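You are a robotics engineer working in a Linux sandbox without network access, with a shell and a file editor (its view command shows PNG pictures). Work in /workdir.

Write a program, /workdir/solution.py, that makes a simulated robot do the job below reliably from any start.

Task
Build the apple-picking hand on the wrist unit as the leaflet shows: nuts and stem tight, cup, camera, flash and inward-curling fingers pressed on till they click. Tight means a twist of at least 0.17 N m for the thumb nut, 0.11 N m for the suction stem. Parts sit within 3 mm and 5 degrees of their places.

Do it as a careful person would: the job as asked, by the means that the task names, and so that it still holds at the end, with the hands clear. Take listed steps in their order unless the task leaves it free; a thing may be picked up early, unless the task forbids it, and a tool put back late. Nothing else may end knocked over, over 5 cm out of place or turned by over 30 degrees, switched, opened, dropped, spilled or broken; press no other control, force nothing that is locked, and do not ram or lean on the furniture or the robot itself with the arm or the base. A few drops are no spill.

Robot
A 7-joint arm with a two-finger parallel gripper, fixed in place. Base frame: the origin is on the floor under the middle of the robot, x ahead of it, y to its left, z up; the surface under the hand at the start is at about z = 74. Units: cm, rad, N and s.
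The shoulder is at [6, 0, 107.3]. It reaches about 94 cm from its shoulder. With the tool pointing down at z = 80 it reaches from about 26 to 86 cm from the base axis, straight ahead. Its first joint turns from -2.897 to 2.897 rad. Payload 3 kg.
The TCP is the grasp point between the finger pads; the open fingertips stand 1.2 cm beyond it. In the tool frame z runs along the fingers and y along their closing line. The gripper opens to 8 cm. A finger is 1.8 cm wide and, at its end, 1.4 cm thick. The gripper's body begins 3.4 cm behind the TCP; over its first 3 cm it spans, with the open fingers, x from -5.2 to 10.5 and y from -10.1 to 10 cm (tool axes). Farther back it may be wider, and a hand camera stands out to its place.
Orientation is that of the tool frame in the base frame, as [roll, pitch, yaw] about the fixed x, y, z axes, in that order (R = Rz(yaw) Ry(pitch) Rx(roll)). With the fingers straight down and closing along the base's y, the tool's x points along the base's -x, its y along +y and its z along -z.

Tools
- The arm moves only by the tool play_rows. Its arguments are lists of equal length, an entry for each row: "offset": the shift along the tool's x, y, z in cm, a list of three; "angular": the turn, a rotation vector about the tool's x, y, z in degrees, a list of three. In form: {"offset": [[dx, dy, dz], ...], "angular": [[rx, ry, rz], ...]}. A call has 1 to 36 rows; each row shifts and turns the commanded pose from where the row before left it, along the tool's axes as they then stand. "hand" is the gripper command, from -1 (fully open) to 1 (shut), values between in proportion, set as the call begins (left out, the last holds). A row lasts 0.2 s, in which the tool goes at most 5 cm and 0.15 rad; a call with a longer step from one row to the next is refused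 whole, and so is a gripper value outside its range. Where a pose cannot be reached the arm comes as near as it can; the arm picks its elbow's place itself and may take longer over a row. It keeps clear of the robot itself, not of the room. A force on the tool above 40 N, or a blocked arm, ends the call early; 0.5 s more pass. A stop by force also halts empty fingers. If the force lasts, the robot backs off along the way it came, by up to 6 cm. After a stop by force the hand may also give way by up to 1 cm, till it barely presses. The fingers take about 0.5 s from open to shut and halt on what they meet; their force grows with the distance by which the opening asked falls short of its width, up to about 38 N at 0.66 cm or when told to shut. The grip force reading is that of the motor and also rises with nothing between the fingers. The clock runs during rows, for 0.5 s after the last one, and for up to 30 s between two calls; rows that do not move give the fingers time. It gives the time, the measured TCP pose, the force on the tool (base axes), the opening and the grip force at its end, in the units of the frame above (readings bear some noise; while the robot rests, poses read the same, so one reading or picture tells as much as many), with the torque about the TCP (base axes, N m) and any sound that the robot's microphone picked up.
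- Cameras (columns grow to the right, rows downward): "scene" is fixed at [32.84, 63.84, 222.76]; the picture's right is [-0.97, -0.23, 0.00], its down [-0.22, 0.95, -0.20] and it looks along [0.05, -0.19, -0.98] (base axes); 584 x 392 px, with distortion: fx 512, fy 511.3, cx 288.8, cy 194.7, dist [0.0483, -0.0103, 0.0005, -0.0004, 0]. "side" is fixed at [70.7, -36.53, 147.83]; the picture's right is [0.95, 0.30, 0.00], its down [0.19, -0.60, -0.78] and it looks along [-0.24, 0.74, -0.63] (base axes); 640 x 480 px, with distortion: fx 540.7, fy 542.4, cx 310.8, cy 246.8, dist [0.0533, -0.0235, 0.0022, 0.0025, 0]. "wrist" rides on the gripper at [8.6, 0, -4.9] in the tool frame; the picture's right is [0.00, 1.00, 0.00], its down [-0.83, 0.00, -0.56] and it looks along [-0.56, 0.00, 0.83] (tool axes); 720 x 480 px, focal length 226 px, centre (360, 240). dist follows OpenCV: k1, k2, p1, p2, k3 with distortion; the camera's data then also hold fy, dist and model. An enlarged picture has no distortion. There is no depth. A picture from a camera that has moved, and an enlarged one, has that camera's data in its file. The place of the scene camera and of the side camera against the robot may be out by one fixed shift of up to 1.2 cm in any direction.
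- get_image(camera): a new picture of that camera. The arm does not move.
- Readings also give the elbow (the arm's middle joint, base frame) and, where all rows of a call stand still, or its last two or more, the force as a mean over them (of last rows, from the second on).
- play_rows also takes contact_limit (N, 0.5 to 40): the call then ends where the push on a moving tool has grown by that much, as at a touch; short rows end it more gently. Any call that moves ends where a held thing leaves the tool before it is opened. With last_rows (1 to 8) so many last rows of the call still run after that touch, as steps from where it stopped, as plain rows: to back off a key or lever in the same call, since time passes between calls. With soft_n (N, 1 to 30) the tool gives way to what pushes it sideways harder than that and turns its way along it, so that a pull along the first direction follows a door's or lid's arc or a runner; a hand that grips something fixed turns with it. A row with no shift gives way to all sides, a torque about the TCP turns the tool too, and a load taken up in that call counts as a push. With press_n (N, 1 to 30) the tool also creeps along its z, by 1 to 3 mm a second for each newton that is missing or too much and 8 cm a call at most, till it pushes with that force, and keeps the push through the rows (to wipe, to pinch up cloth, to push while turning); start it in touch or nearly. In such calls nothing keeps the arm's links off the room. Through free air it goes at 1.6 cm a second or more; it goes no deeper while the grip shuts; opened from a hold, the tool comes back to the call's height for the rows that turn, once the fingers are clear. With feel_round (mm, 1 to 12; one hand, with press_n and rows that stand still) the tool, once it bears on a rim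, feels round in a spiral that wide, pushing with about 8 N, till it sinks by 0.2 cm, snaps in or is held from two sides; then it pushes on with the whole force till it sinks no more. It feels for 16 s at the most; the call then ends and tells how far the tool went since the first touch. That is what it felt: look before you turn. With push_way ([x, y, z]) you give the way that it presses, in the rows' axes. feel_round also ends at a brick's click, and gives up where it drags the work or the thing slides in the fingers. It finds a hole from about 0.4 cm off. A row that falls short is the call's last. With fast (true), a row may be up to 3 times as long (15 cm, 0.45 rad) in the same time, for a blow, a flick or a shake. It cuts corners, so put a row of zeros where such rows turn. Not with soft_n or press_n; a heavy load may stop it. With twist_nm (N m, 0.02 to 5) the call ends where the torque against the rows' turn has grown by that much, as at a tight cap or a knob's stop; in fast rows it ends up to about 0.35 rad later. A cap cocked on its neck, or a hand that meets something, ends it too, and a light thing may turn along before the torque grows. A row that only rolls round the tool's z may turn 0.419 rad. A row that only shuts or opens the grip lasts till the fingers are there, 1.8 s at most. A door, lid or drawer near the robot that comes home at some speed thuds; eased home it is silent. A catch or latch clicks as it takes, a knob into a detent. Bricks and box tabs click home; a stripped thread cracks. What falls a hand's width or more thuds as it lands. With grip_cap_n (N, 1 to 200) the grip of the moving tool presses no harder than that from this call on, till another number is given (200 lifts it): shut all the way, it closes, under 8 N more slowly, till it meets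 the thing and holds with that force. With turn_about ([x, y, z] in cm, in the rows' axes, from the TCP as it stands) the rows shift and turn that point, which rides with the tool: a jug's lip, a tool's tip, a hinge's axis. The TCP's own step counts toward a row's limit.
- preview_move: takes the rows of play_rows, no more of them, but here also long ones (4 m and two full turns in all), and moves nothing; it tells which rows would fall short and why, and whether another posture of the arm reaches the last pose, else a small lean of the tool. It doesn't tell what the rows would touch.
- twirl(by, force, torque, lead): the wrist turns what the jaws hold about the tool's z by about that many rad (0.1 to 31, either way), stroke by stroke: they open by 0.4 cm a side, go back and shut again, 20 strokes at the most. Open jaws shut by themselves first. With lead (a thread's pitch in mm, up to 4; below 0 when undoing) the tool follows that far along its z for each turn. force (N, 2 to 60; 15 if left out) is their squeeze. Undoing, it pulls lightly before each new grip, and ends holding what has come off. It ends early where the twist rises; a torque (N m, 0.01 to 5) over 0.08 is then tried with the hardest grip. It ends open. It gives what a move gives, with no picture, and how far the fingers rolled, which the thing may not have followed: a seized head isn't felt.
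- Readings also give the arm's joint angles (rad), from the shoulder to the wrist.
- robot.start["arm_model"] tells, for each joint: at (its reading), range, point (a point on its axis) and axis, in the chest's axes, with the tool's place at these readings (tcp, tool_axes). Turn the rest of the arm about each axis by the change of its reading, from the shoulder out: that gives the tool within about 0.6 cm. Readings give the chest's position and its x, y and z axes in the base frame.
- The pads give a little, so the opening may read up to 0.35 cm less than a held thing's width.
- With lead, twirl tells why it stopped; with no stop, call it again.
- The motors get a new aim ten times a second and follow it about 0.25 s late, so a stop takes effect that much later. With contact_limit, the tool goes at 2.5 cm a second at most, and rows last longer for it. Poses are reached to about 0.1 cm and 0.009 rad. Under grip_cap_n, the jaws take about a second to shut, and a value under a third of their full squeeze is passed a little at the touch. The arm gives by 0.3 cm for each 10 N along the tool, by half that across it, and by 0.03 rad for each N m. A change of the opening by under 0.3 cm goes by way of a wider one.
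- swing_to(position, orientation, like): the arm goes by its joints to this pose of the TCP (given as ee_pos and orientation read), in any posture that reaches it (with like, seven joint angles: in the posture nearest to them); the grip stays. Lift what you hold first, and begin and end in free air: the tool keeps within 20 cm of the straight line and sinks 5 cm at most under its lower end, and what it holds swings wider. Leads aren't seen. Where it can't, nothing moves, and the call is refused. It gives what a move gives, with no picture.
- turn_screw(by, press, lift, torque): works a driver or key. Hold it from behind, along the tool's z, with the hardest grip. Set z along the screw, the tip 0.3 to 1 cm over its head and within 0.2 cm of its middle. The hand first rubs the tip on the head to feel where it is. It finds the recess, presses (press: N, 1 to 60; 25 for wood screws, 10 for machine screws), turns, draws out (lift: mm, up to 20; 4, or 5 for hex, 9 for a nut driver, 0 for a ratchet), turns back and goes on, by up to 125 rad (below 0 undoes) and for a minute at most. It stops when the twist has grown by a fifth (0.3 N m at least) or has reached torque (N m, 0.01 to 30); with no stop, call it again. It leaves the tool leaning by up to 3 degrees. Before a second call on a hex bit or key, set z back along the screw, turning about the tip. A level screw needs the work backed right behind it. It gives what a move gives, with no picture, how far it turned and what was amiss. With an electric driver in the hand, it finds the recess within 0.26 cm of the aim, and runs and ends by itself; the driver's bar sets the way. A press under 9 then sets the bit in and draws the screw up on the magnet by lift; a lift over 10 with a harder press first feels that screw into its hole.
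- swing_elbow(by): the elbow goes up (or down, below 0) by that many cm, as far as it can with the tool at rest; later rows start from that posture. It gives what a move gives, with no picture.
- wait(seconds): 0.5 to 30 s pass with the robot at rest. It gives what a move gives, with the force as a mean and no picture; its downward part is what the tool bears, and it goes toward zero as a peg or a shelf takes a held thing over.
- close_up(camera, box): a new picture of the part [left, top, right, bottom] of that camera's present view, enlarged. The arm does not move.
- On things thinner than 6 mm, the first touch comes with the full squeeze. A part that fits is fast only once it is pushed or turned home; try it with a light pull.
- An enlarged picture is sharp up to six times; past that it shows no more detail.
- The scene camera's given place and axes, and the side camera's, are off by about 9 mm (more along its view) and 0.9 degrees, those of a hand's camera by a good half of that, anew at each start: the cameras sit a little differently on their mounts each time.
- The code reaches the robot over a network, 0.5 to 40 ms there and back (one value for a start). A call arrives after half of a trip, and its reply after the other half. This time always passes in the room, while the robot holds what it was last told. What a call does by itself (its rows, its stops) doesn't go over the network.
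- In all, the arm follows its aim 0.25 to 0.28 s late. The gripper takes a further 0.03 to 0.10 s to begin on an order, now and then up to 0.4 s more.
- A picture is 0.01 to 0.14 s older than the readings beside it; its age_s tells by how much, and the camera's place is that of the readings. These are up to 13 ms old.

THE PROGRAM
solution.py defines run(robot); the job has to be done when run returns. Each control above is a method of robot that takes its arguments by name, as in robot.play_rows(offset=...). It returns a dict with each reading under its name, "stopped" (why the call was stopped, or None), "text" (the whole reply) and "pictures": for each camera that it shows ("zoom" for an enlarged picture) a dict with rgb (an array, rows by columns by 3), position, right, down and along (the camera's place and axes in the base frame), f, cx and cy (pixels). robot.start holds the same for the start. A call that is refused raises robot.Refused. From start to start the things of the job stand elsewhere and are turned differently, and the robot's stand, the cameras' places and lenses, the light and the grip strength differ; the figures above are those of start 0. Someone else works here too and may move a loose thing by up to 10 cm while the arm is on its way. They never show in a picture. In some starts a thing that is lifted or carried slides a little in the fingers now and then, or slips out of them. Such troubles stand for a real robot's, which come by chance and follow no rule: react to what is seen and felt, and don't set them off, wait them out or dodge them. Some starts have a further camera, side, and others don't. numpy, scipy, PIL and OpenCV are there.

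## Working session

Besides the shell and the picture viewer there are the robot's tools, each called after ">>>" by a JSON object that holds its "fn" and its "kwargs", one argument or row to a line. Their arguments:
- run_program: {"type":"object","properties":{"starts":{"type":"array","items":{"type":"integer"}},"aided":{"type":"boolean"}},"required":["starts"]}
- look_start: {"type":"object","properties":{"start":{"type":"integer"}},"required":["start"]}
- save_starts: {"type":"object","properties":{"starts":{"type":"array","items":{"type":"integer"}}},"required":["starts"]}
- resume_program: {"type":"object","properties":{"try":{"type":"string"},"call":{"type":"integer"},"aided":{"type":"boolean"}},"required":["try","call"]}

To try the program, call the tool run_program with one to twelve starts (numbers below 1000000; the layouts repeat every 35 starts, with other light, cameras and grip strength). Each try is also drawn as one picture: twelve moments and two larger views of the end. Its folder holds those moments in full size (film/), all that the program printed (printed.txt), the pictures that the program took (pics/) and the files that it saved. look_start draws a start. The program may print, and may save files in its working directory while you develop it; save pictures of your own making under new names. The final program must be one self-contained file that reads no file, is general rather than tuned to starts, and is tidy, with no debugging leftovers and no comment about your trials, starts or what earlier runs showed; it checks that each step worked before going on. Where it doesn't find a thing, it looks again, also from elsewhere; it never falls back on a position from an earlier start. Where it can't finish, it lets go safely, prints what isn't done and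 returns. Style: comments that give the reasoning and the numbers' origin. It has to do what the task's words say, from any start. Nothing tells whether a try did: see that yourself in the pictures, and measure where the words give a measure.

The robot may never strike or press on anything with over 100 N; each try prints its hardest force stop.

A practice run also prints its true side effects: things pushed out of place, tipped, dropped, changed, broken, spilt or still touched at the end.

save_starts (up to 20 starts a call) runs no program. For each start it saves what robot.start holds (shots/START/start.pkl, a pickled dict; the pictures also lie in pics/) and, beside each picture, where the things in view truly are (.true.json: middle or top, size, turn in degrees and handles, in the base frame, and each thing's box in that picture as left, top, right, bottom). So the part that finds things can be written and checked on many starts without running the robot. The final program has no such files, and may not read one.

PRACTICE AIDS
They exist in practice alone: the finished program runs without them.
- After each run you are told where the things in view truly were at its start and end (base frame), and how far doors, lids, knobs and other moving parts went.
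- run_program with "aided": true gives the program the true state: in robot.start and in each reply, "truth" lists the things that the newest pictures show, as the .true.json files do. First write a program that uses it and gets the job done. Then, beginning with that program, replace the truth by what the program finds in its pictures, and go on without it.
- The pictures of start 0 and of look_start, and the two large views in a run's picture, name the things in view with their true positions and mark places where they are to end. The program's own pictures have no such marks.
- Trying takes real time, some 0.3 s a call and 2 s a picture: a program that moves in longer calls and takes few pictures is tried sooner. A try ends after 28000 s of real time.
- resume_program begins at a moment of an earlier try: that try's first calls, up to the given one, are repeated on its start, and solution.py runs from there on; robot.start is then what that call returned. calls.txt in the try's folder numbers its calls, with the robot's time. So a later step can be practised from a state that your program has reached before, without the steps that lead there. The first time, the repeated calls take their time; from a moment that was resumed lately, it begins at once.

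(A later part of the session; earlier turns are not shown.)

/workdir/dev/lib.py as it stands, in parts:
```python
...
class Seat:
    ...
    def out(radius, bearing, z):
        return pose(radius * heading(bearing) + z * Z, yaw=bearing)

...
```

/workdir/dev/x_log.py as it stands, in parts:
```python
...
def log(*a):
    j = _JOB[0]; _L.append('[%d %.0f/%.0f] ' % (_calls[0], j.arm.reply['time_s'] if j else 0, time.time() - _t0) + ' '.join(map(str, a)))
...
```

```bash
cd /workdir; awk -F'[][ ]' '$2>=660 && $2<=722' runs/025_start52/log.txt | cut -c1-230
```

```text
[660 1016/895]     . play offs=13 hand=-1.0 -> [-31.91 -13.81  20.56] y-68.8 t20.2 F [-1.  -0.4 -0.4] Tz 0.00 w 7.96 q7 -0.09 q3 -0.30    
[662 1020/897]     . play offs=13 hand=-1.0 -> [-29.93  -9.25  20.48] y21.1 t20.1 F [-0.7  0.6  0.3] Tz 0.00 w 7.96 q7 -1.32 q3 -0.19    
[663 1023/899] discover least 0.58 on cup [-34.12  -9.65   0.85] y-41.2 t61.7 0.78 (1s)
[663 1023/899] seek True (1s)
[663 1023/899] take TROUBLE a suction cup had to be found again
[663 1023/899] transfer TROUBLE a suction cup had to be found again
[663 1023/899] next_plan == suction cup from [-34.12  -9.65   0.85] y-41.2 t61.7 grasp [0.15 0.   2.66] lean 32/30 cost 0.1+3.9+2.3 open 5.2 laden 1 to [ 0.    0.   11.84] y150.0 t0.0 (0s)
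[664 1023/900]     . play offs=14 hand=-0.3 -> [-30.8  -12.46  13.77] y-41.0 t31.7 F [-1.5 -0.2  0.9] Tz 0.02 w 5.17 q7 -1.48 q3 0.55    
[665 1027/901] forget_moved [] 0.79/1.0 (0s)
[666 1027/903]     . play offs=2 cont=5 -> [-30.87 -12.52   5.49] y-40.9 t31.7 F [0.9 0.6 0.3] Tz -0.02 w 5.17 q7 -1.72 q3 0.72    
[667 1031/904] refit suction cup True [0.01 0.06 0.  ] 0.1 0.93/1.0
[668 1031/904]     . play offs=1 cont=5 -> [-31.39 -12.05   4.55] y-40.9 t31.7 F [-0.7 -0.4  0.3] Tz -0.03 w 5.17 q7 -1.71 q3 0.70    
[669 1032/905]     . play offs=1 cont=5 -> [-31.98 -11.46   3.37] y-41.3 t31.7 F [ 0.5 -0.2  0.4] Tz -0.01 w 5.17 q7 -1.70 q3 0.69    
[670 1033/905]     . play offs=1 cont=5 -> [-32.5  -11.1    2.28] y-41.3 t31.7 F [ 0.2  0.1 -0.5] Tz 0.00 w 5.17 q7 -1.70 q3 0.68    
[670 1034/905] homed True [-0.05 -0.01  0.03]
[671 1034/907]     . play offs=4 grip=200 hand=1.0 -> [-32.5  -11.1    2.28] y-41.3 t31.7 F [-0.05  0.25  0.17] Tz 0.04 w 3.44 q7 -1.70 q3 0.68    
[673 1036/909]     . play offs=1 cont=5 -> [-32.54 -11.05   6.4 ] y-41.3 t31.7 F [ 0.  -0.5 -0.7] Tz 0.00 w 3.44 q7 -1.62 q3 0.60    
[673 1038/909] take vs plan [-0.32 -0.13 -0.24] [ 1.17 -9.48  2.48] bias [ 0.  0. -0.] [-0.    0.01  0.  ] 0.86/1.0 0.86/1.0 (0s)
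[674 1038/910]     . play offs=4 -> [-32.3  -11.35  14.48] y-41.3 t31.6 F [ 0.6  0.2 -1.2] Tz 0.03 w 3.44 q7 -1.42 q3 0.42    
[675 1040/910]     . play offs=1 -> [-32.2  -11.22  16.43] y-41.3 t31.6 F [-1.   0.5 -0.2] Tz 0.02 w 3.44 q7 -1.35 q3 0.38    
[676 1040/911]     . swin by=40 -> [-32.19 -11.18  16.44] y-41.3 t31.7 F [ 0.7 -0.7 -0.1] Tz -0.01 w 3.44 q7 -1.35 q3 0.38    
[677 1041/912]     . swin posi=[31.32, 55.82, 90.49] orie=[3.14, 0.55, -1.5] like=[1.19, 0.34, 0.0, 2.18, 1.13, 0.25, -1.5] -> [-32.37 -11.35  16.54] y-41.1 t31.5 F [ 0.  -0.5  0.5] Tz 0.00 w 3.44 q7 -1.49 q3 0.00    
[678 1042/914]     . play offs=15 -> [-0.22 -0.25 17.07] y-27.0 t39.5 F [-0.3  0.  -1.1] Tz 0.00 w 3.44 q7 -1.15 q3 -0.66    
[679 1046/914]     . play offs=1 cont=5 -> [-0.1   0.12 16.95] y-26.6 t39.5 F [0.  0.4 0.1] Tz -0.02 w 3.44 q7 -1.15 q3 -0.66    
[680 1047/915] hold suction cup foot [0. 0. 0.] turn [0. 0. 0.] 0.81/1.0
[680 1047/915] carry REPLAN suction cup from [ 0.07  0.05 14.33] y149.9 t0.2 grasp [0.18 0.03 2.62] lean -1/40 cost 0.0+0.0+2.8 open 0.0 laden 0 to [ 0.    0.   11.84] y150.0 t0.0 (0s)
[681 1047/916]     . play offs=1 cont=5 -> [-0.1   0.12 16.55] y-26.6 t39.5 F [ 0.7 -0.9 -0.5] Tz 0.00 w 3.44 q7 -1.15 q3 -0.65    
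[682 1048/917]     . play offs=1 cont=5 -> [-0.24  0.17 16.04] y-26.6 t39.5 F [-0.1 -0.7  0.1] Tz 0.01 w 3.44 q7 -1.15 q3 -0.65    
[683 1048/917]     . play offs=1 cont=5 -> [-0.22  0.15 15.59] y-26.9 t39.5 F [ 0.1 -0.1 -0.5] Tz -0.03 w 3.44 q7 -1.14 q3 -0.65    
[683 1049/917] homed True [-0.04  0.09 -0.13]
[684 1049/919]     . play offs=10 cont=4 -> [-0.29  0.36 15.29] y-26.9 t39.4 F [0.2 1.6 1.7] Tz 0.02 w 3.44 q7 -1.14 q3 -0.64  STOP stopped in row 4: contact  
[684 1050/919]   off [ 0.25 -0.21  0.83]
[685 1050/919]     . play offs=1 -> [-0.26  0.36 15.31] y-26.9 t39.3 F [-0.9  2.2 -0.2] Tz -0.01 w 3.44 q7 -1.14 q3 -0.64    
[686 1051/920]     . play offs=8 cont=8 -> [-0.32  0.39 15.23] y-26.9 t39.4 F [-0.2  0.7  0.7] Tz 0.00 w 3.44 q7 -1.13 q3 -0.64  STOP stopped in row 5: contact  
[686 1052/920]   off [ 0.29 -0.22  0.77]
[687 1052/921]     . play offs=1 -> [-0.29  0.32 15.3 ] y-27.0 t39.3 F [-0.8  1.8  0.7] Tz 0.01 w 3.44 q7 -1.13 q3 -0.64    
[688 1053/923]     . play offs=8 cont=14 -> [-0.33  0.36 14.56] y-26.9 t39.4 F [-6.  -1.   8.4] Tz -0.04 w 3.44 q7 -1.13 q3 -0.63    
[688 1055/923] lower True (0s)
[688 1055/923]   off [ 0.29 -0.18  0.1 ]
[689 1055/924]     . play offs=5 pres=10 -> [-0.32  0.36 14.52] y-26.9 t39.3 F [-5.91 -1.62  9.54] Tz -0.04 w 3.44 q7 -1.13 q3 -0.63    
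[690 1057/925]     . play offs=5 pres=20 -> [-0.32  0.36 14.51] y-27.1 t39.3 F [-8.55 -3.78 18.36] Tz -0.03 w 3.44 q7 -1.13 q3 -0.63    
[691 1058/926]     . play offs=5 pres=30 -> [-0.32  0.38 14.5 ] y-27.2 t39.3 F [-11.41  -6.27  28.79] Tz -0.04 w 3.44 q7 -1.13 q3 -0.63    
[692 1060/927]     . play offs=1 -> [-0.34  0.36 14.51] y-27.2 t39.5 F [-4.  -3.5 14.6] Tz -0.04 w 3.44 q7 -1.12 q3 -0.63    
[693 1060/928]     . play offs=6 cont=2.5 -> [-0.35  0.36 14.52] y-27.2 t39.5 F [-1.4 -3.  11. ] Tz 0.01 w 3.44 q7 -1.12 q3 -0.63    
[693 1062/928] press False (0s)
[694 1062/929]     . play offs=1 -> [-0.35  0.36 14.52] y-27.2 t39.5 F [-1.  -4.6 11.8] Tz -0.02 w 3.44 q7 -1.12 q3 -0.63    
[695 1063/930]     . play offs=9 -> [-0.48  0.22 16.56] y-26.9 t39.4 F [0.5 0.6 0.2] Tz 0.01 w 3.44 q7 -1.13 q3 -0.63    
[696 1065/931]     . play offs=1 -> [-0.47  0.22 16.93] y-26.9 t39.4 F [ 0.2 -0.5 -0.7] Tz -0.03 w 3.44 q7 -1.13 q3 -0.63    
[697 1066/931]     . play offs=1 -> [-0.42  0.27 18.9 ] y-26.9 t39.4 F [ 0.1  0.1 -0.8] Tz 0.02 w 3.44 q7 -1.15 q3 -0.63    
[698 1067/932]     . swin by=40 -> [-0.44  0.3  18.97] y-27.0 t39.4 F [ 0.1  0.4 -0.1] Tz 0.01 w 3.44 q7 -1.01 q3 -0.24    
[699 1068/932]     . swin posi=[62.01, 41.51, 92.92] orie=[3.09, -0.69, -1.25] like=[0.8, 0.87, 0.0, 1.13, -0.57, 1.55, -0.94] -> [-0.5   0.2  18.96] y-26.7 t39.6 F [ 0.2 -0.6 -0.5] Tz 0.00 w 3.44 q7 -0.94 q3 0.00    
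[700 1069/933]     . play offs=2 -> [-0.29  0.05 17.04] y-26.8 t39.6 F [ 0.9 -0.9 -0.7] Tz -0.01 w 3.44 q7 -0.92 q3 0.00    
[701 1070/933]     . play offs=1 cont=5 -> [-0.29  0.05 17.04] y-26.8 t39.6 F [ 0.1 -0.1 -0.7] Tz -0.03 w 3.44 q7 -0.92 q3 0.00    
[702 1071/934] hold suction cup foot [0. 0. 0.] turn [0. 0. 0.] 0.81/1.0
[702 1071/934] carry  (0s)
[703 1071/935]     . play offs=1 cont=5 -> [-0.17  0.05 16.42] y-26.8 t39.6 F [-0.1  0.6  0.1] Tz 0.01 w 3.44 q7 -0.92 q3 -0.00    
[704 1072/935]     . play offs=1 cont=5 -> [-0.15  0.16 15.99] y-26.8 t39.6 F [ 0.  -1.  -0.3] Tz -0.01 w 3.44 q7 -0.92 q3 -0.00    
[705 1072/936]     . play offs=1 cont=5 -> [-0.17  0.17 15.69] y-26.7 t39.6 F [-0.5 -0.3  0.3] Tz -0.01 w 3.44 q7 -0.92 q3 -0.00    
[705 1073/936] homed True [ 0.    0.1  -0.03]
[706 1073/936]     . play offs=11 cont=4 -> [-0.19  0.17 15.52] y-26.8 t39.6 F [ 0.6 -0.1  0.5] Tz 0.05 w 3.44 q7 -0.92 q3 -0.00  STOP stopped in row 4: contact  
[706 1074/936]   off [ 0.06 -0.08  1.06]
[707 1074/937]     . play offs=1 -> [-0.18  0.17 15.52] y-26.8 t39.6 F [-0.8 -0.2  0.6] Tz -0.01 w 3.44 q7 -0.92 q3 -0.00    
[708 1075/938]     . play offs=10 cont=8 -> [-0.2   0.21 15.49] y-26.8 t39.6 F [0.  1.1 1.2] Tz 0.00 w 3.44 q7 -0.92 q3 0.00  STOP stopped in row 5: contact  
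[708 1076/938]   off [ 0.09 -0.11  1.03]
[709 1076/938]     . play offs=1 -> [-0.19  0.21 15.5 ] y-26.8 t39.6 F [-0.4  0.7 -0.6] Tz 0.03 w 3.44 q7 -0.92 q3 0.00    
[710 1077/939]     . play offs=9 cont=14 -> [-0.14  0.15 15.52] y-26.8 t39.6 F [-0.4  0.2  2.1] Tz -0.03 w 3.44 q7 -0.92 q3 0.00  STOP stopped in row 6: contact  
[710 1079/939]   off [ 0.01 -0.08  1.06]
[711 1079/940]     . play offs=1 -> [-0.1   0.04 15.53] y-26.8 t39.6 F [-0.3  0.7  1.5] Tz 0.04 w 3.44 q7 -0.92 q3 0.00    
[712 1081/944]     . play offs=10 pres=8 feel=3 -> [-0.34  0.31 14.56] y-26.9 t39.2 F [0.26 0.35 6.19] Tz -0.01 w 3.44 q7 -0.90 q3 0.00  STOP stopped in row 10: it sank and bears again, or is held from two sides  
[712 1086/944] lower True (0s)
[712 1086/944]   off [ 0.28 -0.14  0.1 ]
[713 1086/946]     . play offs=5 pres=10 -> [-0.34  0.32 14.53] y-27.0 t39.3 F [-1.88 -2.34  9.06] Tz -0.04 w 3.44 q7 -0.90 q3 0.00    
[714 1087/947]     . play offs=5 pres=20 -> [-0.32  0.33 14.52] y-27.1 t39.2 F [-5.14 -4.9  19.  ] Tz -0.04 w 3.44 q7 -0.90 q3 0.00    
[715 1089/949]     . play offs=5 pres=30 -> [-0.32  0.34 14.51] y-27.3 t39.2 F [-8.32 -8.03 28.45] Tz -0.05 w 3.44 q7 -0.90 q3 0.00    
[716 1090/949]     . play offs=1 -> [-0.34  0.32 14.52] y-27.6 t39.2 F [-1.4 -5.  16.5] Tz -0.01 w 3.44 q7 -0.89 q3 0.00    
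[717 1091/950]     . play offs=6 cont=2.5 -> [-0.35  0.3  14.55] y-27.3 t39.2 F [ 0.  -1.7  2.5] Tz 0.00 w 3.44 q7 -0.90 q3 0.00  STOP stopped in row 4: contact  
[717 1092/950] press True (0s)
[718 1092/951]     . play offs=1 -> [-0.36  0.29 14.55] y-27.4 t39.2 F [ 2.7 -1.7  2.9] Tz 0.02 w 3.44 q7 -0.89 q3 0.00    
[719 1093/952]     . play offs=4 hand=-0.3 -> [-0.36  0.29 14.56] y-27.4 t39.2 F [ 0.06 -0.26  0.16] Tz -0.01 w 5.25 q7 -0.89 q3 0.00    
[720 1095/953]     . play offs=1 cont=5 -> [-2.87  1.63 17.59] y-27.0 t39.4 F [-0.8 -0.5  0. ] Tz -0.01 w 5.25 q7 -0.93 q3 0.01    
[720 1097/953] transfer  (1s)
[721 1097/954] measure suction cup h=0.21 [-0.03 -0.   11.84] y150.1 t0.0 d=[-0.02  0.02  0.  ] 0.96/1.0 (0s)
[721 1097/954] secure  (0s)
[721 1097/954] next_plan == fruit camera from [ -8.57 -14.99   0.  ] y97.5 t0.0 grasp [0. 0. 2.] lean 0/0 cost 0.0+0.8+0.3 open 5.9 laden 1 to [-9.7  0.   4.6] y0.0 t0.0 (0s)
[722 1097/956]     . play offs=10 hand=-0.48 -> [ -8.32 -15.01  13.38] y-82.6 t0.4 F [-0.4 -0.4 -0.2] Tz 0.02 w 5.93 q7 -0.13 q3 0.11    
```

```bash
cd /workdir; cat > dev/t_press.py <<'E'
import sys,glob,re
pre=sys.argv[1:]
for d in sorted(sum((glob.glob('runs/%s*'%p) for p in pre),[])):
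    try: L=open(d+'/log.txt').read().split('\n')
    except: continue
    kind=None; out=[]; cur=[]
    for l in L:
        m=re.search(r'next_plan == (?:PARK |ROUGH |DRAG )?([a-z ]+) from',l)
        if m: kind=m.group(1); cur=[]
        if 'homed' in l: cur=[]
        if '. play' in l:
            if 'snap' in l:
                m=re.search(r'(pres|cont)=([\d.]+)',l); cur.append('S'+(m.group(1)[0]+m.group(2) if m else '?'))
            t=re.search(r' t([\d.]+) F',l); tl=t.group(1) if t else '?'
        m=re.search(r'\] press (True|False)',l)
        if m: out.append('%s:%s%s@%.0f'%(kind.split()[-1][:3],''.join(cur) or 'NONE','' if m.group(1)=='True' else '(F)',float(tl)))
    print(d[5:],' '.join(out))
E
python3 dev/t_press.py 01 02
```

```text
010_start0 cup:Sc8@0 hea:Sc8@30 cam:Sp10@0 fin:Sp10@1 fin:Sc4@0 fin:Sc4@16
013_start1 
013_start6 
014_start11 cup:Sp10@0 cam:Sc8@0 hea:Sp10@0 fin:Sc4@0 fin:Sc4@0 fin:Sc4@0
014_start19 cup:Sc8@15 cam:Sc8@0 hea:Sc4@0 fin:Sc4@0 fin:Sc4@0 fin:Sc4@0
014_start2 cup:Sc4@0 cam:Sp10@0 hea:Sc4@0 fin:Sc4@0 fin:Sc4@0 fin:Sc4@15
014_start4 
015_start10 cup:Sp10@0 cam:Sp10@0 hea:Sc8@0 fin:Sc4@0
015_start13 cam:Sc8@0 hea:Sc8@0 fin:Sc4@0 fin:Sc4@0
015_start15 cup:Sc4@0 hea:Sc8@0 fin:Sc4@15 fin:Sc4@1
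015_start16 cup:Sc8@0 cam:Sc4@0 fin:Sc4@0 fin:Sp8@1 fin:Sc4@0
015_start17 cam:Sc8@0 hea:Sc8@0 fin:Sc4@0
015_start3 cup:Sc8@0 cam:Sp8@0 hea:Sc14@15 fin:Sc4@0 fin:Sc4@0 fin:Sc4@0
016_start12 cup:Sc4@0 cam:Sc8@2 hea:Sc8@0 fin:Sc4@0 fin:Sc4@15 fin:Sc4@0
016_start4 cup:Sc14@0 cam:Sc4@30 hea:Sc4@0 fin:Sc4@0 fin:Sc4@0 fin:Sc4@0
016_start5 cup:Sc14@0 cam:Sc4@0 hea:Sc8@0 fin:Sc4@15 fin:Sc4@0 fin:Sc14@1
016_start7 cup:Sc8@0 cam:Sc4@0 hea:Sc4@0 fin:Sc4@0 fin:Sc4@0 fin:Sc4@15
016_start8 cup:Sc4@15 cam:Sc8@0 hea:Sc8@0 fin:Sc4@0 fin:Sc4@0 fin:Sc4@15
016_start9 cup:Sc8@15 cam:Sc8@30 hea:Sc14@0 fin:Sp8@0 fin:Sc4@0 fin:Sc4@0
017_start10 cup:Sc8@0 cam:Sc4@0 hea:Sc8@0 fin:Sc4@0 fin:Sc4@0 fin:Sc4@0
017_start13 cup:Sc8@0 cam:Sc4@0 hea:Sc4@0 fin:Sc4@0 fin:Sc4@30 fin:Sc4@0
017_start15 cup:Sc4@0 cam:Sp10@0 hea:Sc4@0 fin:Sc4@0 fin:Sc4@0 fin:Sc4@0
017_start16 cup:Sc14@0 cam:Sc4@0 hea:Sp10@0 fin:Sc4@0 fin:Sc4@0 fin:Sc4@1
017_start17 cam:Sc14@0 hea:Sc14@0 fin:Sc4@0 fin:Sc4@15
017_start3 cup:Sc4@16 cam:Sp8@2 hea:Sp8@15 fin:Sc4@0 fin:Sc4@0
018_start15 fin:Sc4@0 fin:Sc4@0 fin:Sc4@0
018_start16 
018_start17 fin:Sc4@0 fin:Sc4@0 fin:Sc4@0
018_start4 
019_start13 fin:Sc4@0 fin:Sc4@0
019_start14 
019_start18 cup:Sc8@1 cam:Sc4@0 hea:Sc4@0 fin:Sc4@0 fin:Sc4@0 fin:Sc4@0
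019_start19 cup:Sp8@15 cam:Sp8@0 hea:Sp8@1 fin:Sc4@0 fin:Sc4@0 fin:Sc4@0
019_start2 fin:Sc4@0 fin:Sc4@0 fin:Sc4@0
022_start13 cup:Sc4@0 cam:Sc4@0 hea:Sc4@15 fin:Sc4@0 fin:Sc4@0 fin:Sc4@30
022_start14 cup:Sc8@0 cam:Sc4@0 hea:Sc4@2 fin:Sc4@0 fin:Sc4@0 fin:Sc4@0
022_start15 cup:Sc4@0 cam:Sp10@0 hea:Sc4@0 fin:Sc4@0 fin:Sc4@0 fin:Sc4@0
022_start16 cup:Sc14@0 cam:Sp8@0 hea:Sp30@6 fin:Sc4@0 fin:Sc4@0 fin:Sc4@0
022_start3 cup:Sc8@0 cam:Sp8@0 hea:Sp8@15 fin:Sc4@1 fin:Sc4@0 fin:Sp10@0
023_start35 cup:Sc8@0 cam:Sc8@0 hea:Sc8@30 fin:Sc4@0 fin:Sc4@0 fin:Sc4@16
023_start36 cup:Sc4@0 cam:Sc4@0 hea:Sc8@0 fin:Sc4@0 fin:Sc4@0 fin:Sc4@0
023_start37 cup:Sp10@0 cam:Sc8@0 hea:Sc4@0 fin:Sc8@0 fin:Sc4@0 fin:Sc4@15
023_start41 cup:Sc4@0 cam:Sc4@31 hea:Sc8@1 fin:Sc4@0 fin:Sc4@0 fin:Sc4@0
023_start45 cup:Sc8@0 cam:Sc8@0 hea:Sp8@0 fin:Sc4@0 fin:Sc4@0 fin:Sc8@2
023_start46 cup:Sc14@0 cam:Sc4@0 hea:Sc8@2 fin:Sc4@0 fin:Sc8@1 fin:Sc4@0
024_start39 cup:Sc4@0 cam:Sp10@30 hea:Sc14@0 fin:Sc4@0 fin:Sc4@0 fin:Sc4@0
024_start40 cup:Sp10@0 cam:Sp10@0 hea:Sc4@0 fin:Sc4@15 fin:Sc4@0 fin:Sc4@0
024_start42 cup:Sc4@0 cam:Sc14@0 hea:Sc4@0 fin:Sc4@0 fin:Sc4@0 fin:Sc4@15
024_start43 cup:Sc8@15 cam:Sp10@0 hea:Sc8@0 fin:Sc4@0 fin:Sc4@0 fin:Sc4@15
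024_start44 cup:Sc8@15 cam:Sc8@30 hea:Sc4@0 fin:Sc4@0 fin:Sc4@0 fin:Sc4@0
024_start45 cup:Sc4@0 cam:Sc8@0 hea:Sp8@1 fin:Sc4@0 fin:Sc4@29 fin:Sc8@0
025_start47 cup:Sc4@0 cam:Sc8@0 hea:Sc4@0 fin:Sc4@0 fin:Sc4@15 fin:Sc4@0
025_start48 cup:Sc8@0 cam:Sc8@0 hea:Sc4@15 fin:Sc4@0 fin:Sc4@0 fin:Sc4@30
025_start49 cup:Sc8@0 cam:Sp8@0 hea:Sc14@0 fin:Sc4@0 fin:Sc4@0 fin:Sc4@0
025_start50 cup:Sc8@0 cam:Sc8@0 hea:Sc4@0 fin:Sc4@0 fin:Sc4@0 fin:Sc4@0
025_start52 cup:NONE(F)@40 cup:NONE@39 cam:Sp10@0 hea:Sc8@0 fin:Sc4@15 fin:Sc4@0 fin:Sc14@33
025_start53 cup:Sc4@0 cam:Sc4@0 hea:Sc8@0 fin:Sc4@0 fin:Sc4@0 fin:Sc4@0
```

```bash
cd /workdir; grep -n -i "cup\|stem" dev/src/b_shapes.py dev/src/e_scene.py dev/src/f_plan.py | cut -c1-200; ls runs/025_start52; grep -n "class Seat" -A48 dev/src/b_shapes.py
```

```text
dev/src/b_shapes.py:130:STEM = Kind('suction stem', Shape([(lathe((1.19, 0), (1.19, 2.1), (1.1, 2.19)), WARM),
dev/src/b_shapes.py:133:CUP = Kind('suction cup', Shape([(cylinder(0.98, 0, 1.1), GREEN),
dev/src/b_shapes.py:149:PARTS = (KNUCKLE, NUT, CUP, FLASH, GEAR, STEM, CAMERA, COVER, FINGER)
dev/src/f_plan.py:43:            + [Seat(STEM, out(0, 0, 9.65), 10.8, early=0.4, torque=0.11, grip=2.3),
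dev/src/f_plan.py:44:               Seat(CUP, out(0, 0, 11.84), 12.8, click=True),
calls.txt
dev.pkl
film
film.png
log.txt
pics
printed.txt
solution.py
```

```bash
cd /workdir; cat runs/02*/log.txt | grep -o "q3 [-0-9.]* .*" | sed 's/^q3 [-0-9.]* //; s/STOP.*//; s/[0-9.]\+/N/g' | sort | uniq -c | sort -rn | head; cat dev/src/d_arm.py; cat dev/ed.py
```

```text
  14529    
    527  
    113 snap 
     25 snap   
      6 thud 
      2 pop   
# ---------------------------------------------------------------- the arm

# Link lengths from the arm's model: shoulder to elbow, elbow to wrist, the wrist's offset from
# the tool's axis, and from there to the TCP.  The first two links' own axes are bent by the kinks.
UPPER_ARM, FOREARM, WRIST_OFFSET, TOOL_LENGTH = 32.66, 39.28, 8.8, 20.7
UPPER_KINK, KINK = 14.6 * DEG, 12.1 * DEG
ROW_SHIFT, ROW_TURN, ROW_ROLL, ROWS = 4.5, 0.14, 0.41, 36       # just within a call's limits
SHORT = 'the arm falls short'
GIVE = np.array([0.015, 0.015, 0.03])                           # cm for each N, in the tool's axes


class Trouble(Exception):
    """A step went wrong in a way that a new look and a new try may mend."""


@dataclass
class Posture:
    """How the arm stands, elbow up, for a place and a direction of the tool."""
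    hub: np.ndarray         # where the wrist's offset meets the tool's axis
    wrist: np.ndarray
    elbow: np.ndarray
    forearm: np.ndarray     # the direction of its axis
    zero: np.ndarray        # the tool's axes with the last joint at zero
    slack: float            # how much farther the arm could stretch
    bend: float             # the sixth joint; the wrist is singular where it is zero


class Arm:
    """The robot's controls, in terms of poses.  It keeps track of the commanded pose, the aim."""

    def __init__(self, robot):
        self.robot = robot
        start, model = robot.start, robot.start['arm_model']
        self.shoulder = np.array(start['chest position']) + np.array(model['point'][0]) @ start['chest axes']
        self.roll_range = np.array(model['range'][6])
        self.lens = Lens()
        self.heard = []
        self._read(start)
        self.aim = self.at

    def _read(self, reply):
        self.reply, self.stopped = reply, reply['stopped']
        self.at = pose(reply['ee_pos'], Rotation.from_euler('xyz', reply['orientation']).as_matrix())
        self.width = reply['grip_width']
        self.force = np.array(reply.get('mean force', reply['contact_force']))
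        self.last_joint = reply['joint angles'][6]
        if reply.get('heard'):
            self.heard.append(str(reply['heard']))

    # -- kinematics

    def posture(self, position, way):
        hub = position - TOOL_LENGTH * way
        back = unit((self.shoulder - hub) * (1, 1, 0))
        side = first = unit(back - (back @ way) * way)
        for _ in range(4):                      # the wrist's offset lies in the forearm's plane
            wrist = hub + WRIST_OFFSET * side
            span, out = norm(wrist - self.shoulder), unit(wrist - self.shoulder)
            up = unit(Z - out[2] * out)
            along = (UPPER_ARM ** 2 - FOREARM ** 2 + span ** 2) / (2 * span)
            elbow = self.shoulder + along * out + np.sqrt(max(UPPER_ARM ** 2 - along ** 2, 0)) * up
            forearm = rot(KINK * np.cross(up, out)) @ unit(wrist - elbow)
            athwart = (forearm @ way) * way - forearm
            side = unit(athwart + 0.1 * side)
        bend = np.arctan2(norm(athwart), forearm @ way) * (1 if athwart @ first > 0 else -1)
        zero = np.c_[side, np.cross(way, side), way]
        return Posture(hub, wrist, elbow, forearm, zero, UPPER_ARM + FOREARM - span, bend)

    def roll_of(self, T, posture=None):
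        """The last joint's angle for a pose, counted about the middle of its range."""
        x = T[:3, 0] @ (posture or self.posture(T[:3, 3], T[:3, 2])).zero
        middle = self.roll_range.mean()
        return (np.arctan2(x[1], x[0]) - middle + np.pi) % TURN - np.pi + middle

    def upright_joints(self):
        """The joint angles for the tool's present pose with the elbow straight up."""
        posture = self.posture(self.at[:3, 3], self.at[:3, 2])
        bearing = bearing_of(posture.wrist - self.shoulder)
        out, upper, forearm = heading(bearing), posture.elbow - self.shoulder, posture.forearm
        pitch = np.arctan2(upper @ out, upper[2]) - UPPER_KINK
        level, wrist_axis = np.cross(Z, out), posture.zero[:, 1]
        twist = np.arctan2(np.cross(level, wrist_axis) @ forearm, level @ wrist_axis)
        roll = self.roll_of(self.at, posture)
        roll = np.clip(roll + TURN * round((self.last_joint - roll) / TURN), *self.roll_range)
        return np.array([bearing, pitch, 0, np.arctan2(forearm @ out, forearm[2]) - pitch, twist, posture.bend, roll])

    def rolled(self, position, way, roll):
        return pose(position, self.posture(position, way).zero @ rot(roll * Z))

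    def strain(self, T):
        """How near a pose is to the arm's limits: about 0 when far, inf when beyond."""
        posture = self.posture(T[:3, 3], T[:3, 2])
        room = np.abs(self.roll_of(T, posture) - self.roll_range.mean()) - np.ptp(self.roll_range) / 2
        if not (0.6 < posture.slack < 45 and posture.bend > 0.1 and room < -0.15):
            return np.inf
        return (0.5 * max(0, 4 - posture.slack) + 5 * max(0, 0.5 - posture.bend)
                + 3 * max(0, room + 0.5) + 0.1 * (room + np.pi))

    def eased(self, T):
        """That pose, drawn in and rolled just so far that the arm takes it with ease."""
        position, way = T[:3, 3].copy(), T[:3, 2]
        while self.posture(position, way).slack < 3 and norm((position - self.shoulder)[:2]) > 40:
            position += unit((self.shoulder - position) * (1, 1, 0))
        roll = self.roll_of(pose(position, T[:3, :3]))
        return self.rolled(position, way, np.clip(roll, *(self.roll_range + (0.35, -0.35))))

    def line(self, goal, step=ROW_SHIFT):
        """Poses, a row apart, straight to a goal that is turned by little."""
        start = self.aim
        shift, turn = goal[:3, 3] - start[:3, 3], rotvec(start[:3, :3].T @ goal[:3, :3])
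        n = int(max(1, np.ceil(norm(shift) / step), np.ceil(norm(turn) / ROW_TURN)))
        return [pose(start[:3, 3] + shift * k / n, start[:3, :3] @ rot(turn * k / n)) for k in range(1, n + 1)]

    def swing(self, goal):
        """Poses from the aim to a goal, both included, that roll the way the last joint allows.

        Near that joint's limits the elbow gives way, so only its reading tells on which side it is.
        """
        start = self.aim
        rolls = [self.roll_of(start), self.roll_of(goal)]
        rolls[0] += TURN * round((self.last_joint - rolls[0]) / TURN)
        n = int(max(2, norm(goal[:3, 3] - start[:3, 3]) / 2, abs(rolls[1] - rolls[0]) / 0.1,
                    norm(goal[:3, 2] - start[:3, 2]) / 0.1))
        mixes = [(1 - t) * start + t * goal for t in np.linspace(0, 1, n + 1)]
        return [self.rolled(T[:3, 3], unit(T[:3, 2]), roll) for T, roll in zip(mixes, np.linspace(*rolls, n + 1))]

    def paced(self, path):
        """Rows along a path of poses, each as long as a row may be."""
        path = [self.aim] + list(path)
        lengths = [max(d / ROW_SHIFT, a / ROW_TURN) for d, a in map(apart, path, path[1:])]
        marks = np.r_[0, np.cumsum(lengths)]
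        rows = []
        for mark in np.linspace(0, marks[-1], int(marks[-1]) + 2)[1:]:
            k = min(np.searchsorted(marks, mark, 'right'), len(lengths)) - 1
            t, (a, b) = (mark - marks[k]) / max(lengths[k], 1e-9), path[k:k + 2]
            rows.append(pose((1 - t) * a[:3, 3] + t * b[:3, 3], a[:3, :3] @ rot(t * rotvec(a[:3, :3].T @ b[:3, :3]))))
        return rows

    # -- moving

    def _rows(self, poses):
        steps = [inv(a) @ b for a, b in zip([self.aim] + poses, poses)]
        return dict(offset=[s[:3, 3].round(4).tolist() for s in steps],
                    angular=[(rotvec(s[:3, :3]) / DEG).round(4).tolist() for s in steps])

    def _call(self, control, **arguments):
        try:
            return control(**arguments)
        except self.robot.Refused as refusal:
            raise Trouble(f'the robot refused: {refusal}') from refusal

    def downward(self):
        """That direction in the tool's axes."""
        return (-Z @ self.at[:3, :3]).tolist()

    def _relaxed(self):
        """Where the tool would be if nothing pushed it."""
        R = self.at[:3, :3]
        return self.at[:3, 3] - R @ (GIVE * (self.force @ R))

    def play(self, poses, opening=None, **options):
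        """Runs a row to each pose; tells whether all of them ran."""
        if opening is not None:
            options['hand'] = float(np.clip(1 - opening / 4, -1, 1))
        for k in range(0, len(poses), ROWS):
            some = poses[k:k + ROWS]
            far = apart(self.aim, some[-1])[0] > 10
            self._read(self._call(self.robot.play_rows, **self._rows(some), **options))
            # The robot doesn't tell its aim.  It stays within 0.1 cm and 0.01 rad of the readings,
            # so it is taken from them where they differ more, and drawn toward them on long ways.
            position, R = some[-1][:3, 3], some[-1][:3, :3]
            turn = rotvec(R.T @ self.at[:3, :3])
            miss = norm(position - self._relaxed())
            if not (self.stopped or 'press_n' in options) and (miss > 1.5 or norm(turn) > 0.15):
                self.stopped = SHORT
            if self.stopped or 'press_n' in options or miss > 0.25:
                position = self._relaxed()
            self.aim = pose(position, R @ rot(turn * (1 if norm(turn) > 0.035 else 0.3 * far)))
            if self.stopped:
                return False
        return True

    def roll(self, by, lead=0.0, wait=0, **options):
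        """Turns the tool about its z, following a thread of that pitch, after some rows for the jaws."""
        n = int(abs(by) / ROW_ROLL) + 1
        return self.play([self.aim] * wait + [self.aim @ pose(lead * by * k / n / TURN * Z, yaw=by * k / n)
                                              for k in range(1, n + 1)], **options)

    def twist(self, readings):
        """The mean torque about the vertical that the resting tool feels; one reading errs by 0.025 N m."""
        return np.mean([self._call(self.robot.wait, seconds=0.5)['wrist_torque'][2] for _ in range(readings)])

    def rest(self, rows=2, **options):
        return self.play([self.aim] * rows, **options)

    def move(self, goal, step=ROW_SHIFT, **options):
        return self.play(self.line(goal, step), **options)

    def straighten(self):
        """Brings the elbow upright again, which the robot lets wander till a joint meets its limit.

        Lifting the elbow does most of it.  The rest goes by the joints, and takes the tool up to
        2 cm off its place meanwhile.
        """
        if abs(self.reply['joint angles'][2]) > 0.4 and self.move(shifted(self.aim, 2 * Z)):
            with contextlib.suppress(self.robot.Refused):
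                self._read(self.robot.swing_elbow(by=40))
            with contextlib.suppress(self.robot.Refused):
                angles = Rotation.from_matrix(self.aim[:3, :3]).as_euler('xyz')
                self._read(self.robot.swing_to(position=self.aim[:3, 3].tolist(), orientation=angles.tolist(),
                                               like=self.upright_joints().tolist()))

    def home_in(self, goal, point=(0, 0, 0), **options):
        """Goes the last bit to a goal in three moves, and takes out the mean error that their ends show.

        The joints stick and slip by about 0.05 cm anew with each move, so one reading tells
        little.  The error is judged at a point that rides with the tool.
        """
        meant = self.aim
        for k in (1, 2, 3):
            # The correction so far is read off the aim, which a move may have reset.
            shift = apply(self.aim - meant, point) + apply(meant - self.at, point) / k
            turn = rotvec(self.aim[:3, :3] @ meant[:3, :3].T) + rotvec(meant[:3, :3] @ self.at[:3, :3].T) / (k + 1)
            meant = pose(meant[:3, 3] + (goal - meant)[:3, 3] / (4 - k), goal[:3, :3])
            anchor = apply(meant, point)
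            if not self.move(pose(anchor + shift, rot(turn)) @ pose(-anchor) @ meant, **options):
                return False
        if norm(apply(goal, point) - apply(self.at, point)) > 0.4:
            self.stopped = SHORT
        return not self.stopped

    # -- looking

    def view(self, picture, aim):
        """The readings of the tool and of its camera differ by a shift that stays the same."""
        self.lens.offsets.append((self.at @ CAMERA_ON_TOOL)[:3, 3] - picture['position'])
        return View(picture, self.lens, self.width, aim)

    def look(self, points, border=0.0):
        """A picture of the part of the camera's view that holds those points, or comes nearest to them."""
        given = self.robot.start['pictures']['wrist']
        size = np.array(given['rgb'].shape[1::-1])
        q = apply(inv(self.at @ CAMERA_ON_TOOL @ self.lens.mount), points)
        depth = np.maximum(q[:, 2:], 1.0)
        uv = (given['cx'], given['cy']) + given['f'] * q[:, :2] / depth
        spare = 4 + border * given['f'] / depth.mean()
        low, high = np.clip(uv.min(0) - spare, 0, size), np.clip(uv.max(0) + spare, 0, size)
        share = np.clip(((high - low) / size).max(), 1 / 6, 1)          # sharp up to six times
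        span = np.ceil(share * 120).astype(int) * size // 120
        corner = np.clip(np.round((low + high - span) / 2), 0, size - span).astype(int)
        reply = self._call(self.robot.close_up, camera='wrist', box=[*corner.tolist(), *(corner + span).tolist()])
        return self.view(reply['pictures']['zoom'], np.mean(points, axis=0))


def pointing_down(position, bearing, pitch=0.0):
    """A tool pose with its camera toward that bearing; pitch swings the tips toward the camera's side."""
    return pose(position, rot(bearing * Z) @ rot(np.pi * X) @ rot(pitch * Y))


A,B,C,D,E,P,G=['/workdir/dev/src/'+n+'.py' for n in 'a_geometry b_shapes c_vision d_arm e_scene f_plan g_job'.split()]
def sub(f,a,b):
    s=open(f).read(); assert s.count(a)==1,(f,a,s.count(a)); open(f,'w').write(s.replace(a,b))
def between(f,a,b,new):
    s=open(f).read(); assert s.count(a)==1,(f,a,s.count(a)); i=s.index(a); j=s.index(b,i+1); open(f,'w').write(s[:i]+new+s[j:])
```

```bash
cd /workdir; sed -n 1,110p dev/src/f_plan.py
```

```text
# ---------------------------------------------------------------- planning

# The arm errs by 0.1 cm and the seeing by less; the body and the leaflet are modelled more roughly.
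HAND_MARGINS, LEAFLET_MARGIN = np.repeat((0.18, 0.5), 4), 0.8   # for the jaws' and the body's solids
PAD = (0.9, -0.65, 1.2)                                         # half width; from, to along the tool's z
LOWEST = np.concatenate(jaw_corners(2.0) + hand_corners())      # one of these comes nearest to the table
STEEPEST = 62 * DEG                                             # the tool's lean; more lays the wrist on the table
TALLEST = 11.0                                                  # a standing finger


@dataclass(eq=False)
class Seat:
    """A part's place on the unit.

    guide:  the height at which it meets what leads it there.
    aside:  from how far out it is brought in, to clear a neighbour.
    early:  how far over its place it is let go, or stops on its thread.
    click:  whether it is pressed on.
    torque: for a screwed part, the least twist that counts as tight; grip is the TCP's height on it.
    """
    kind: Kind
    pose: np.ndarray
    guide: float
    aside: float = 0.0
    early: float = 0.0
    click: bool = False
    torque: float = 0.0
    grip: float = 0.0


def seats():
    """The leaflet's steps 2 to 9, in the unit's frame."""
    def out(radius, bearing, z):
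        return pose(radius * heading(bearing) + z * Z, yaw=bearing)

    # The gear slides its last 4 mm by itself, since the jaws can't follow between the channels.
    # A knuckle that came down on the gear's teeth would swivel between the pads.
    # The screwed parts are gripped so high that the turning jaws pass over their neighbours.
    return ([Seat(GEAR, out(0, 0, DISC_TOP), 10.8, early=0.4)]
            + [Seat(KNUCKLE, out(3.8, a, DISC_TOP), 6.75, aside=0.9) for a in CHANNELS]
            + [Seat(COVER, out(0, STUDS[0], 7.45), 10.8)]
            + [Seat(NUT, out(STUD_CIRCLE, a, 8.03), 9.45, early=0.6, torque=0.17, grip=2.85) for a in STUDS]
            + [Seat(STEM, out(0, 0, 9.65), 10.8, early=0.4, torque=0.11, grip=2.3),
               Seat(CUP, out(0, 0, 11.84), 12.8, click=True),
               Seat(CAMERA, out(-PEG_OUT, 0, BRACKET_TOP), 5.8, click=True),
               Seat(FLASH, out(PEG_OUT, 0, BRACKET_TOP), 5.8, click=True)]
            + [Seat(FINGER, out(4.6, a, 8.2), 9.6, click=True) for a in CHANNELS])


@dataclass(eq=False)
class Grasp:
    pose: np.ndarray        # of the tool, in the part's frame
    width: float
    cost: float = 0.0
    rough: bool = False     # whether the part may turn as the jaws close


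def tools_round(kind, middle, line, way, pitches, backs):
    """Tool poses at a point of a part, pitched from a way about the closing line and drawn back.

    Each comes with the part's surface between the pads, in the tool's frame.
    """
    surface = np.r_[kind.shape.edge, kind.shape.face]
    for pitch, back in itertools.product(np.radians(pitches), backs):
        z = rot(pitch * line) @ way
        T = pose(middle - back * z, np.c_[np.cross(line, z), line, z])
        p = apply(inv(T), surface)
        yield T, back, p[(np.abs(p[:, 0]) < PAD[0]) & (p[:, 2] > PAD[1]) & (p[:, 2] < PAD[2])]


@functools.cache
def grasps(kind):
    """All grasps at a kind's holds: from every side round the closing line, at several depths."""
    found = []
    for middle, line, width, cost in kind.holds:
        for y in (line, -line)[:2 if kind.fold else 1]:
            for T, back, p in tools_round(kind, middle, y, unit(y[2] * y - Z), range(0, 360, 15), np.arange(6) * 0.3):
                touched = [p[side * p[:, 1] > width / 2 - 0.07] for side in (1, -1)]
                if min(map(len, touched)) < 3 or np.abs(p[:, 1]).max() > width / 2 + 0.2:
                    continue
                # A firm grasp touches along some length, and not just with the pads' very ends.
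                span = min(norm(np.ptp(t[:, ::2], axis=0)) for t in touched)
                depth = min(PAD[2] - t[:, 2].min() for t in touched)
                if span > 0.55 and depth > 0.4:
                    weak = 1.5 * max(0, 1.2 - span) + 2 * max(0, 1.1 - depth)
                    found.append(Grasp(T, width, cost + 0.3 * back + weak))
    return found


def rough_grasps(thing):
    """Grasps with level jaws from all round, that take a part however it lies.

    They are the worse the less the pads meet it face to face, and the less they reach over it.
    A long part swivels into line with the pads, and would slide out if taken aslant near an end.
    """
    kind, found, down = thing.kind, [], -thing.pose[2, :3]
    first = unit(np.cross(down, np.eye(3)[np.argmin(np.abs(down))]))            # square to one of its sides
    lines = [rot(a * DEG * down) @ first for a in range(0, 360, 15)]
    middles = [hold[0] for hold in kind.holds] if kind.shape.radius > 4 else [kind.shape.centre]
    pitches = (0, 12, -12, 24, -24, 38, -38, 55, -55)
    for middle, y in itertools.product(np.unique(middles, axis=0), lines):
        for T, _, p in tools_round(kind, middle, y, down, pitches, (0.3, 0.8, 1.3, 1.8)):
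            if len(p) > 20:
                low, high = p[:, 1].min(), p[:, 1].max()
                a, b = p[p[:, 1] < low + 0.15], p[p[:, 1] > high - 0.15]
                askew = norm((a.mean(0) - b.mean(0))[::2]) / (high - low)
                breadth = min(np.ptp(touched @ T[:3, :3].T @ np.cross(y, down)) for touched in (a, b))
                depth = PAD[2] - max(a[:, 2].min(), b[:, 2].min())
                risk = high - low + norm(np.cross(middle - kind.shape.centre, down))
                if askew < 0.8 and depth > 0.4 and 0.8 < risk < 7:
```

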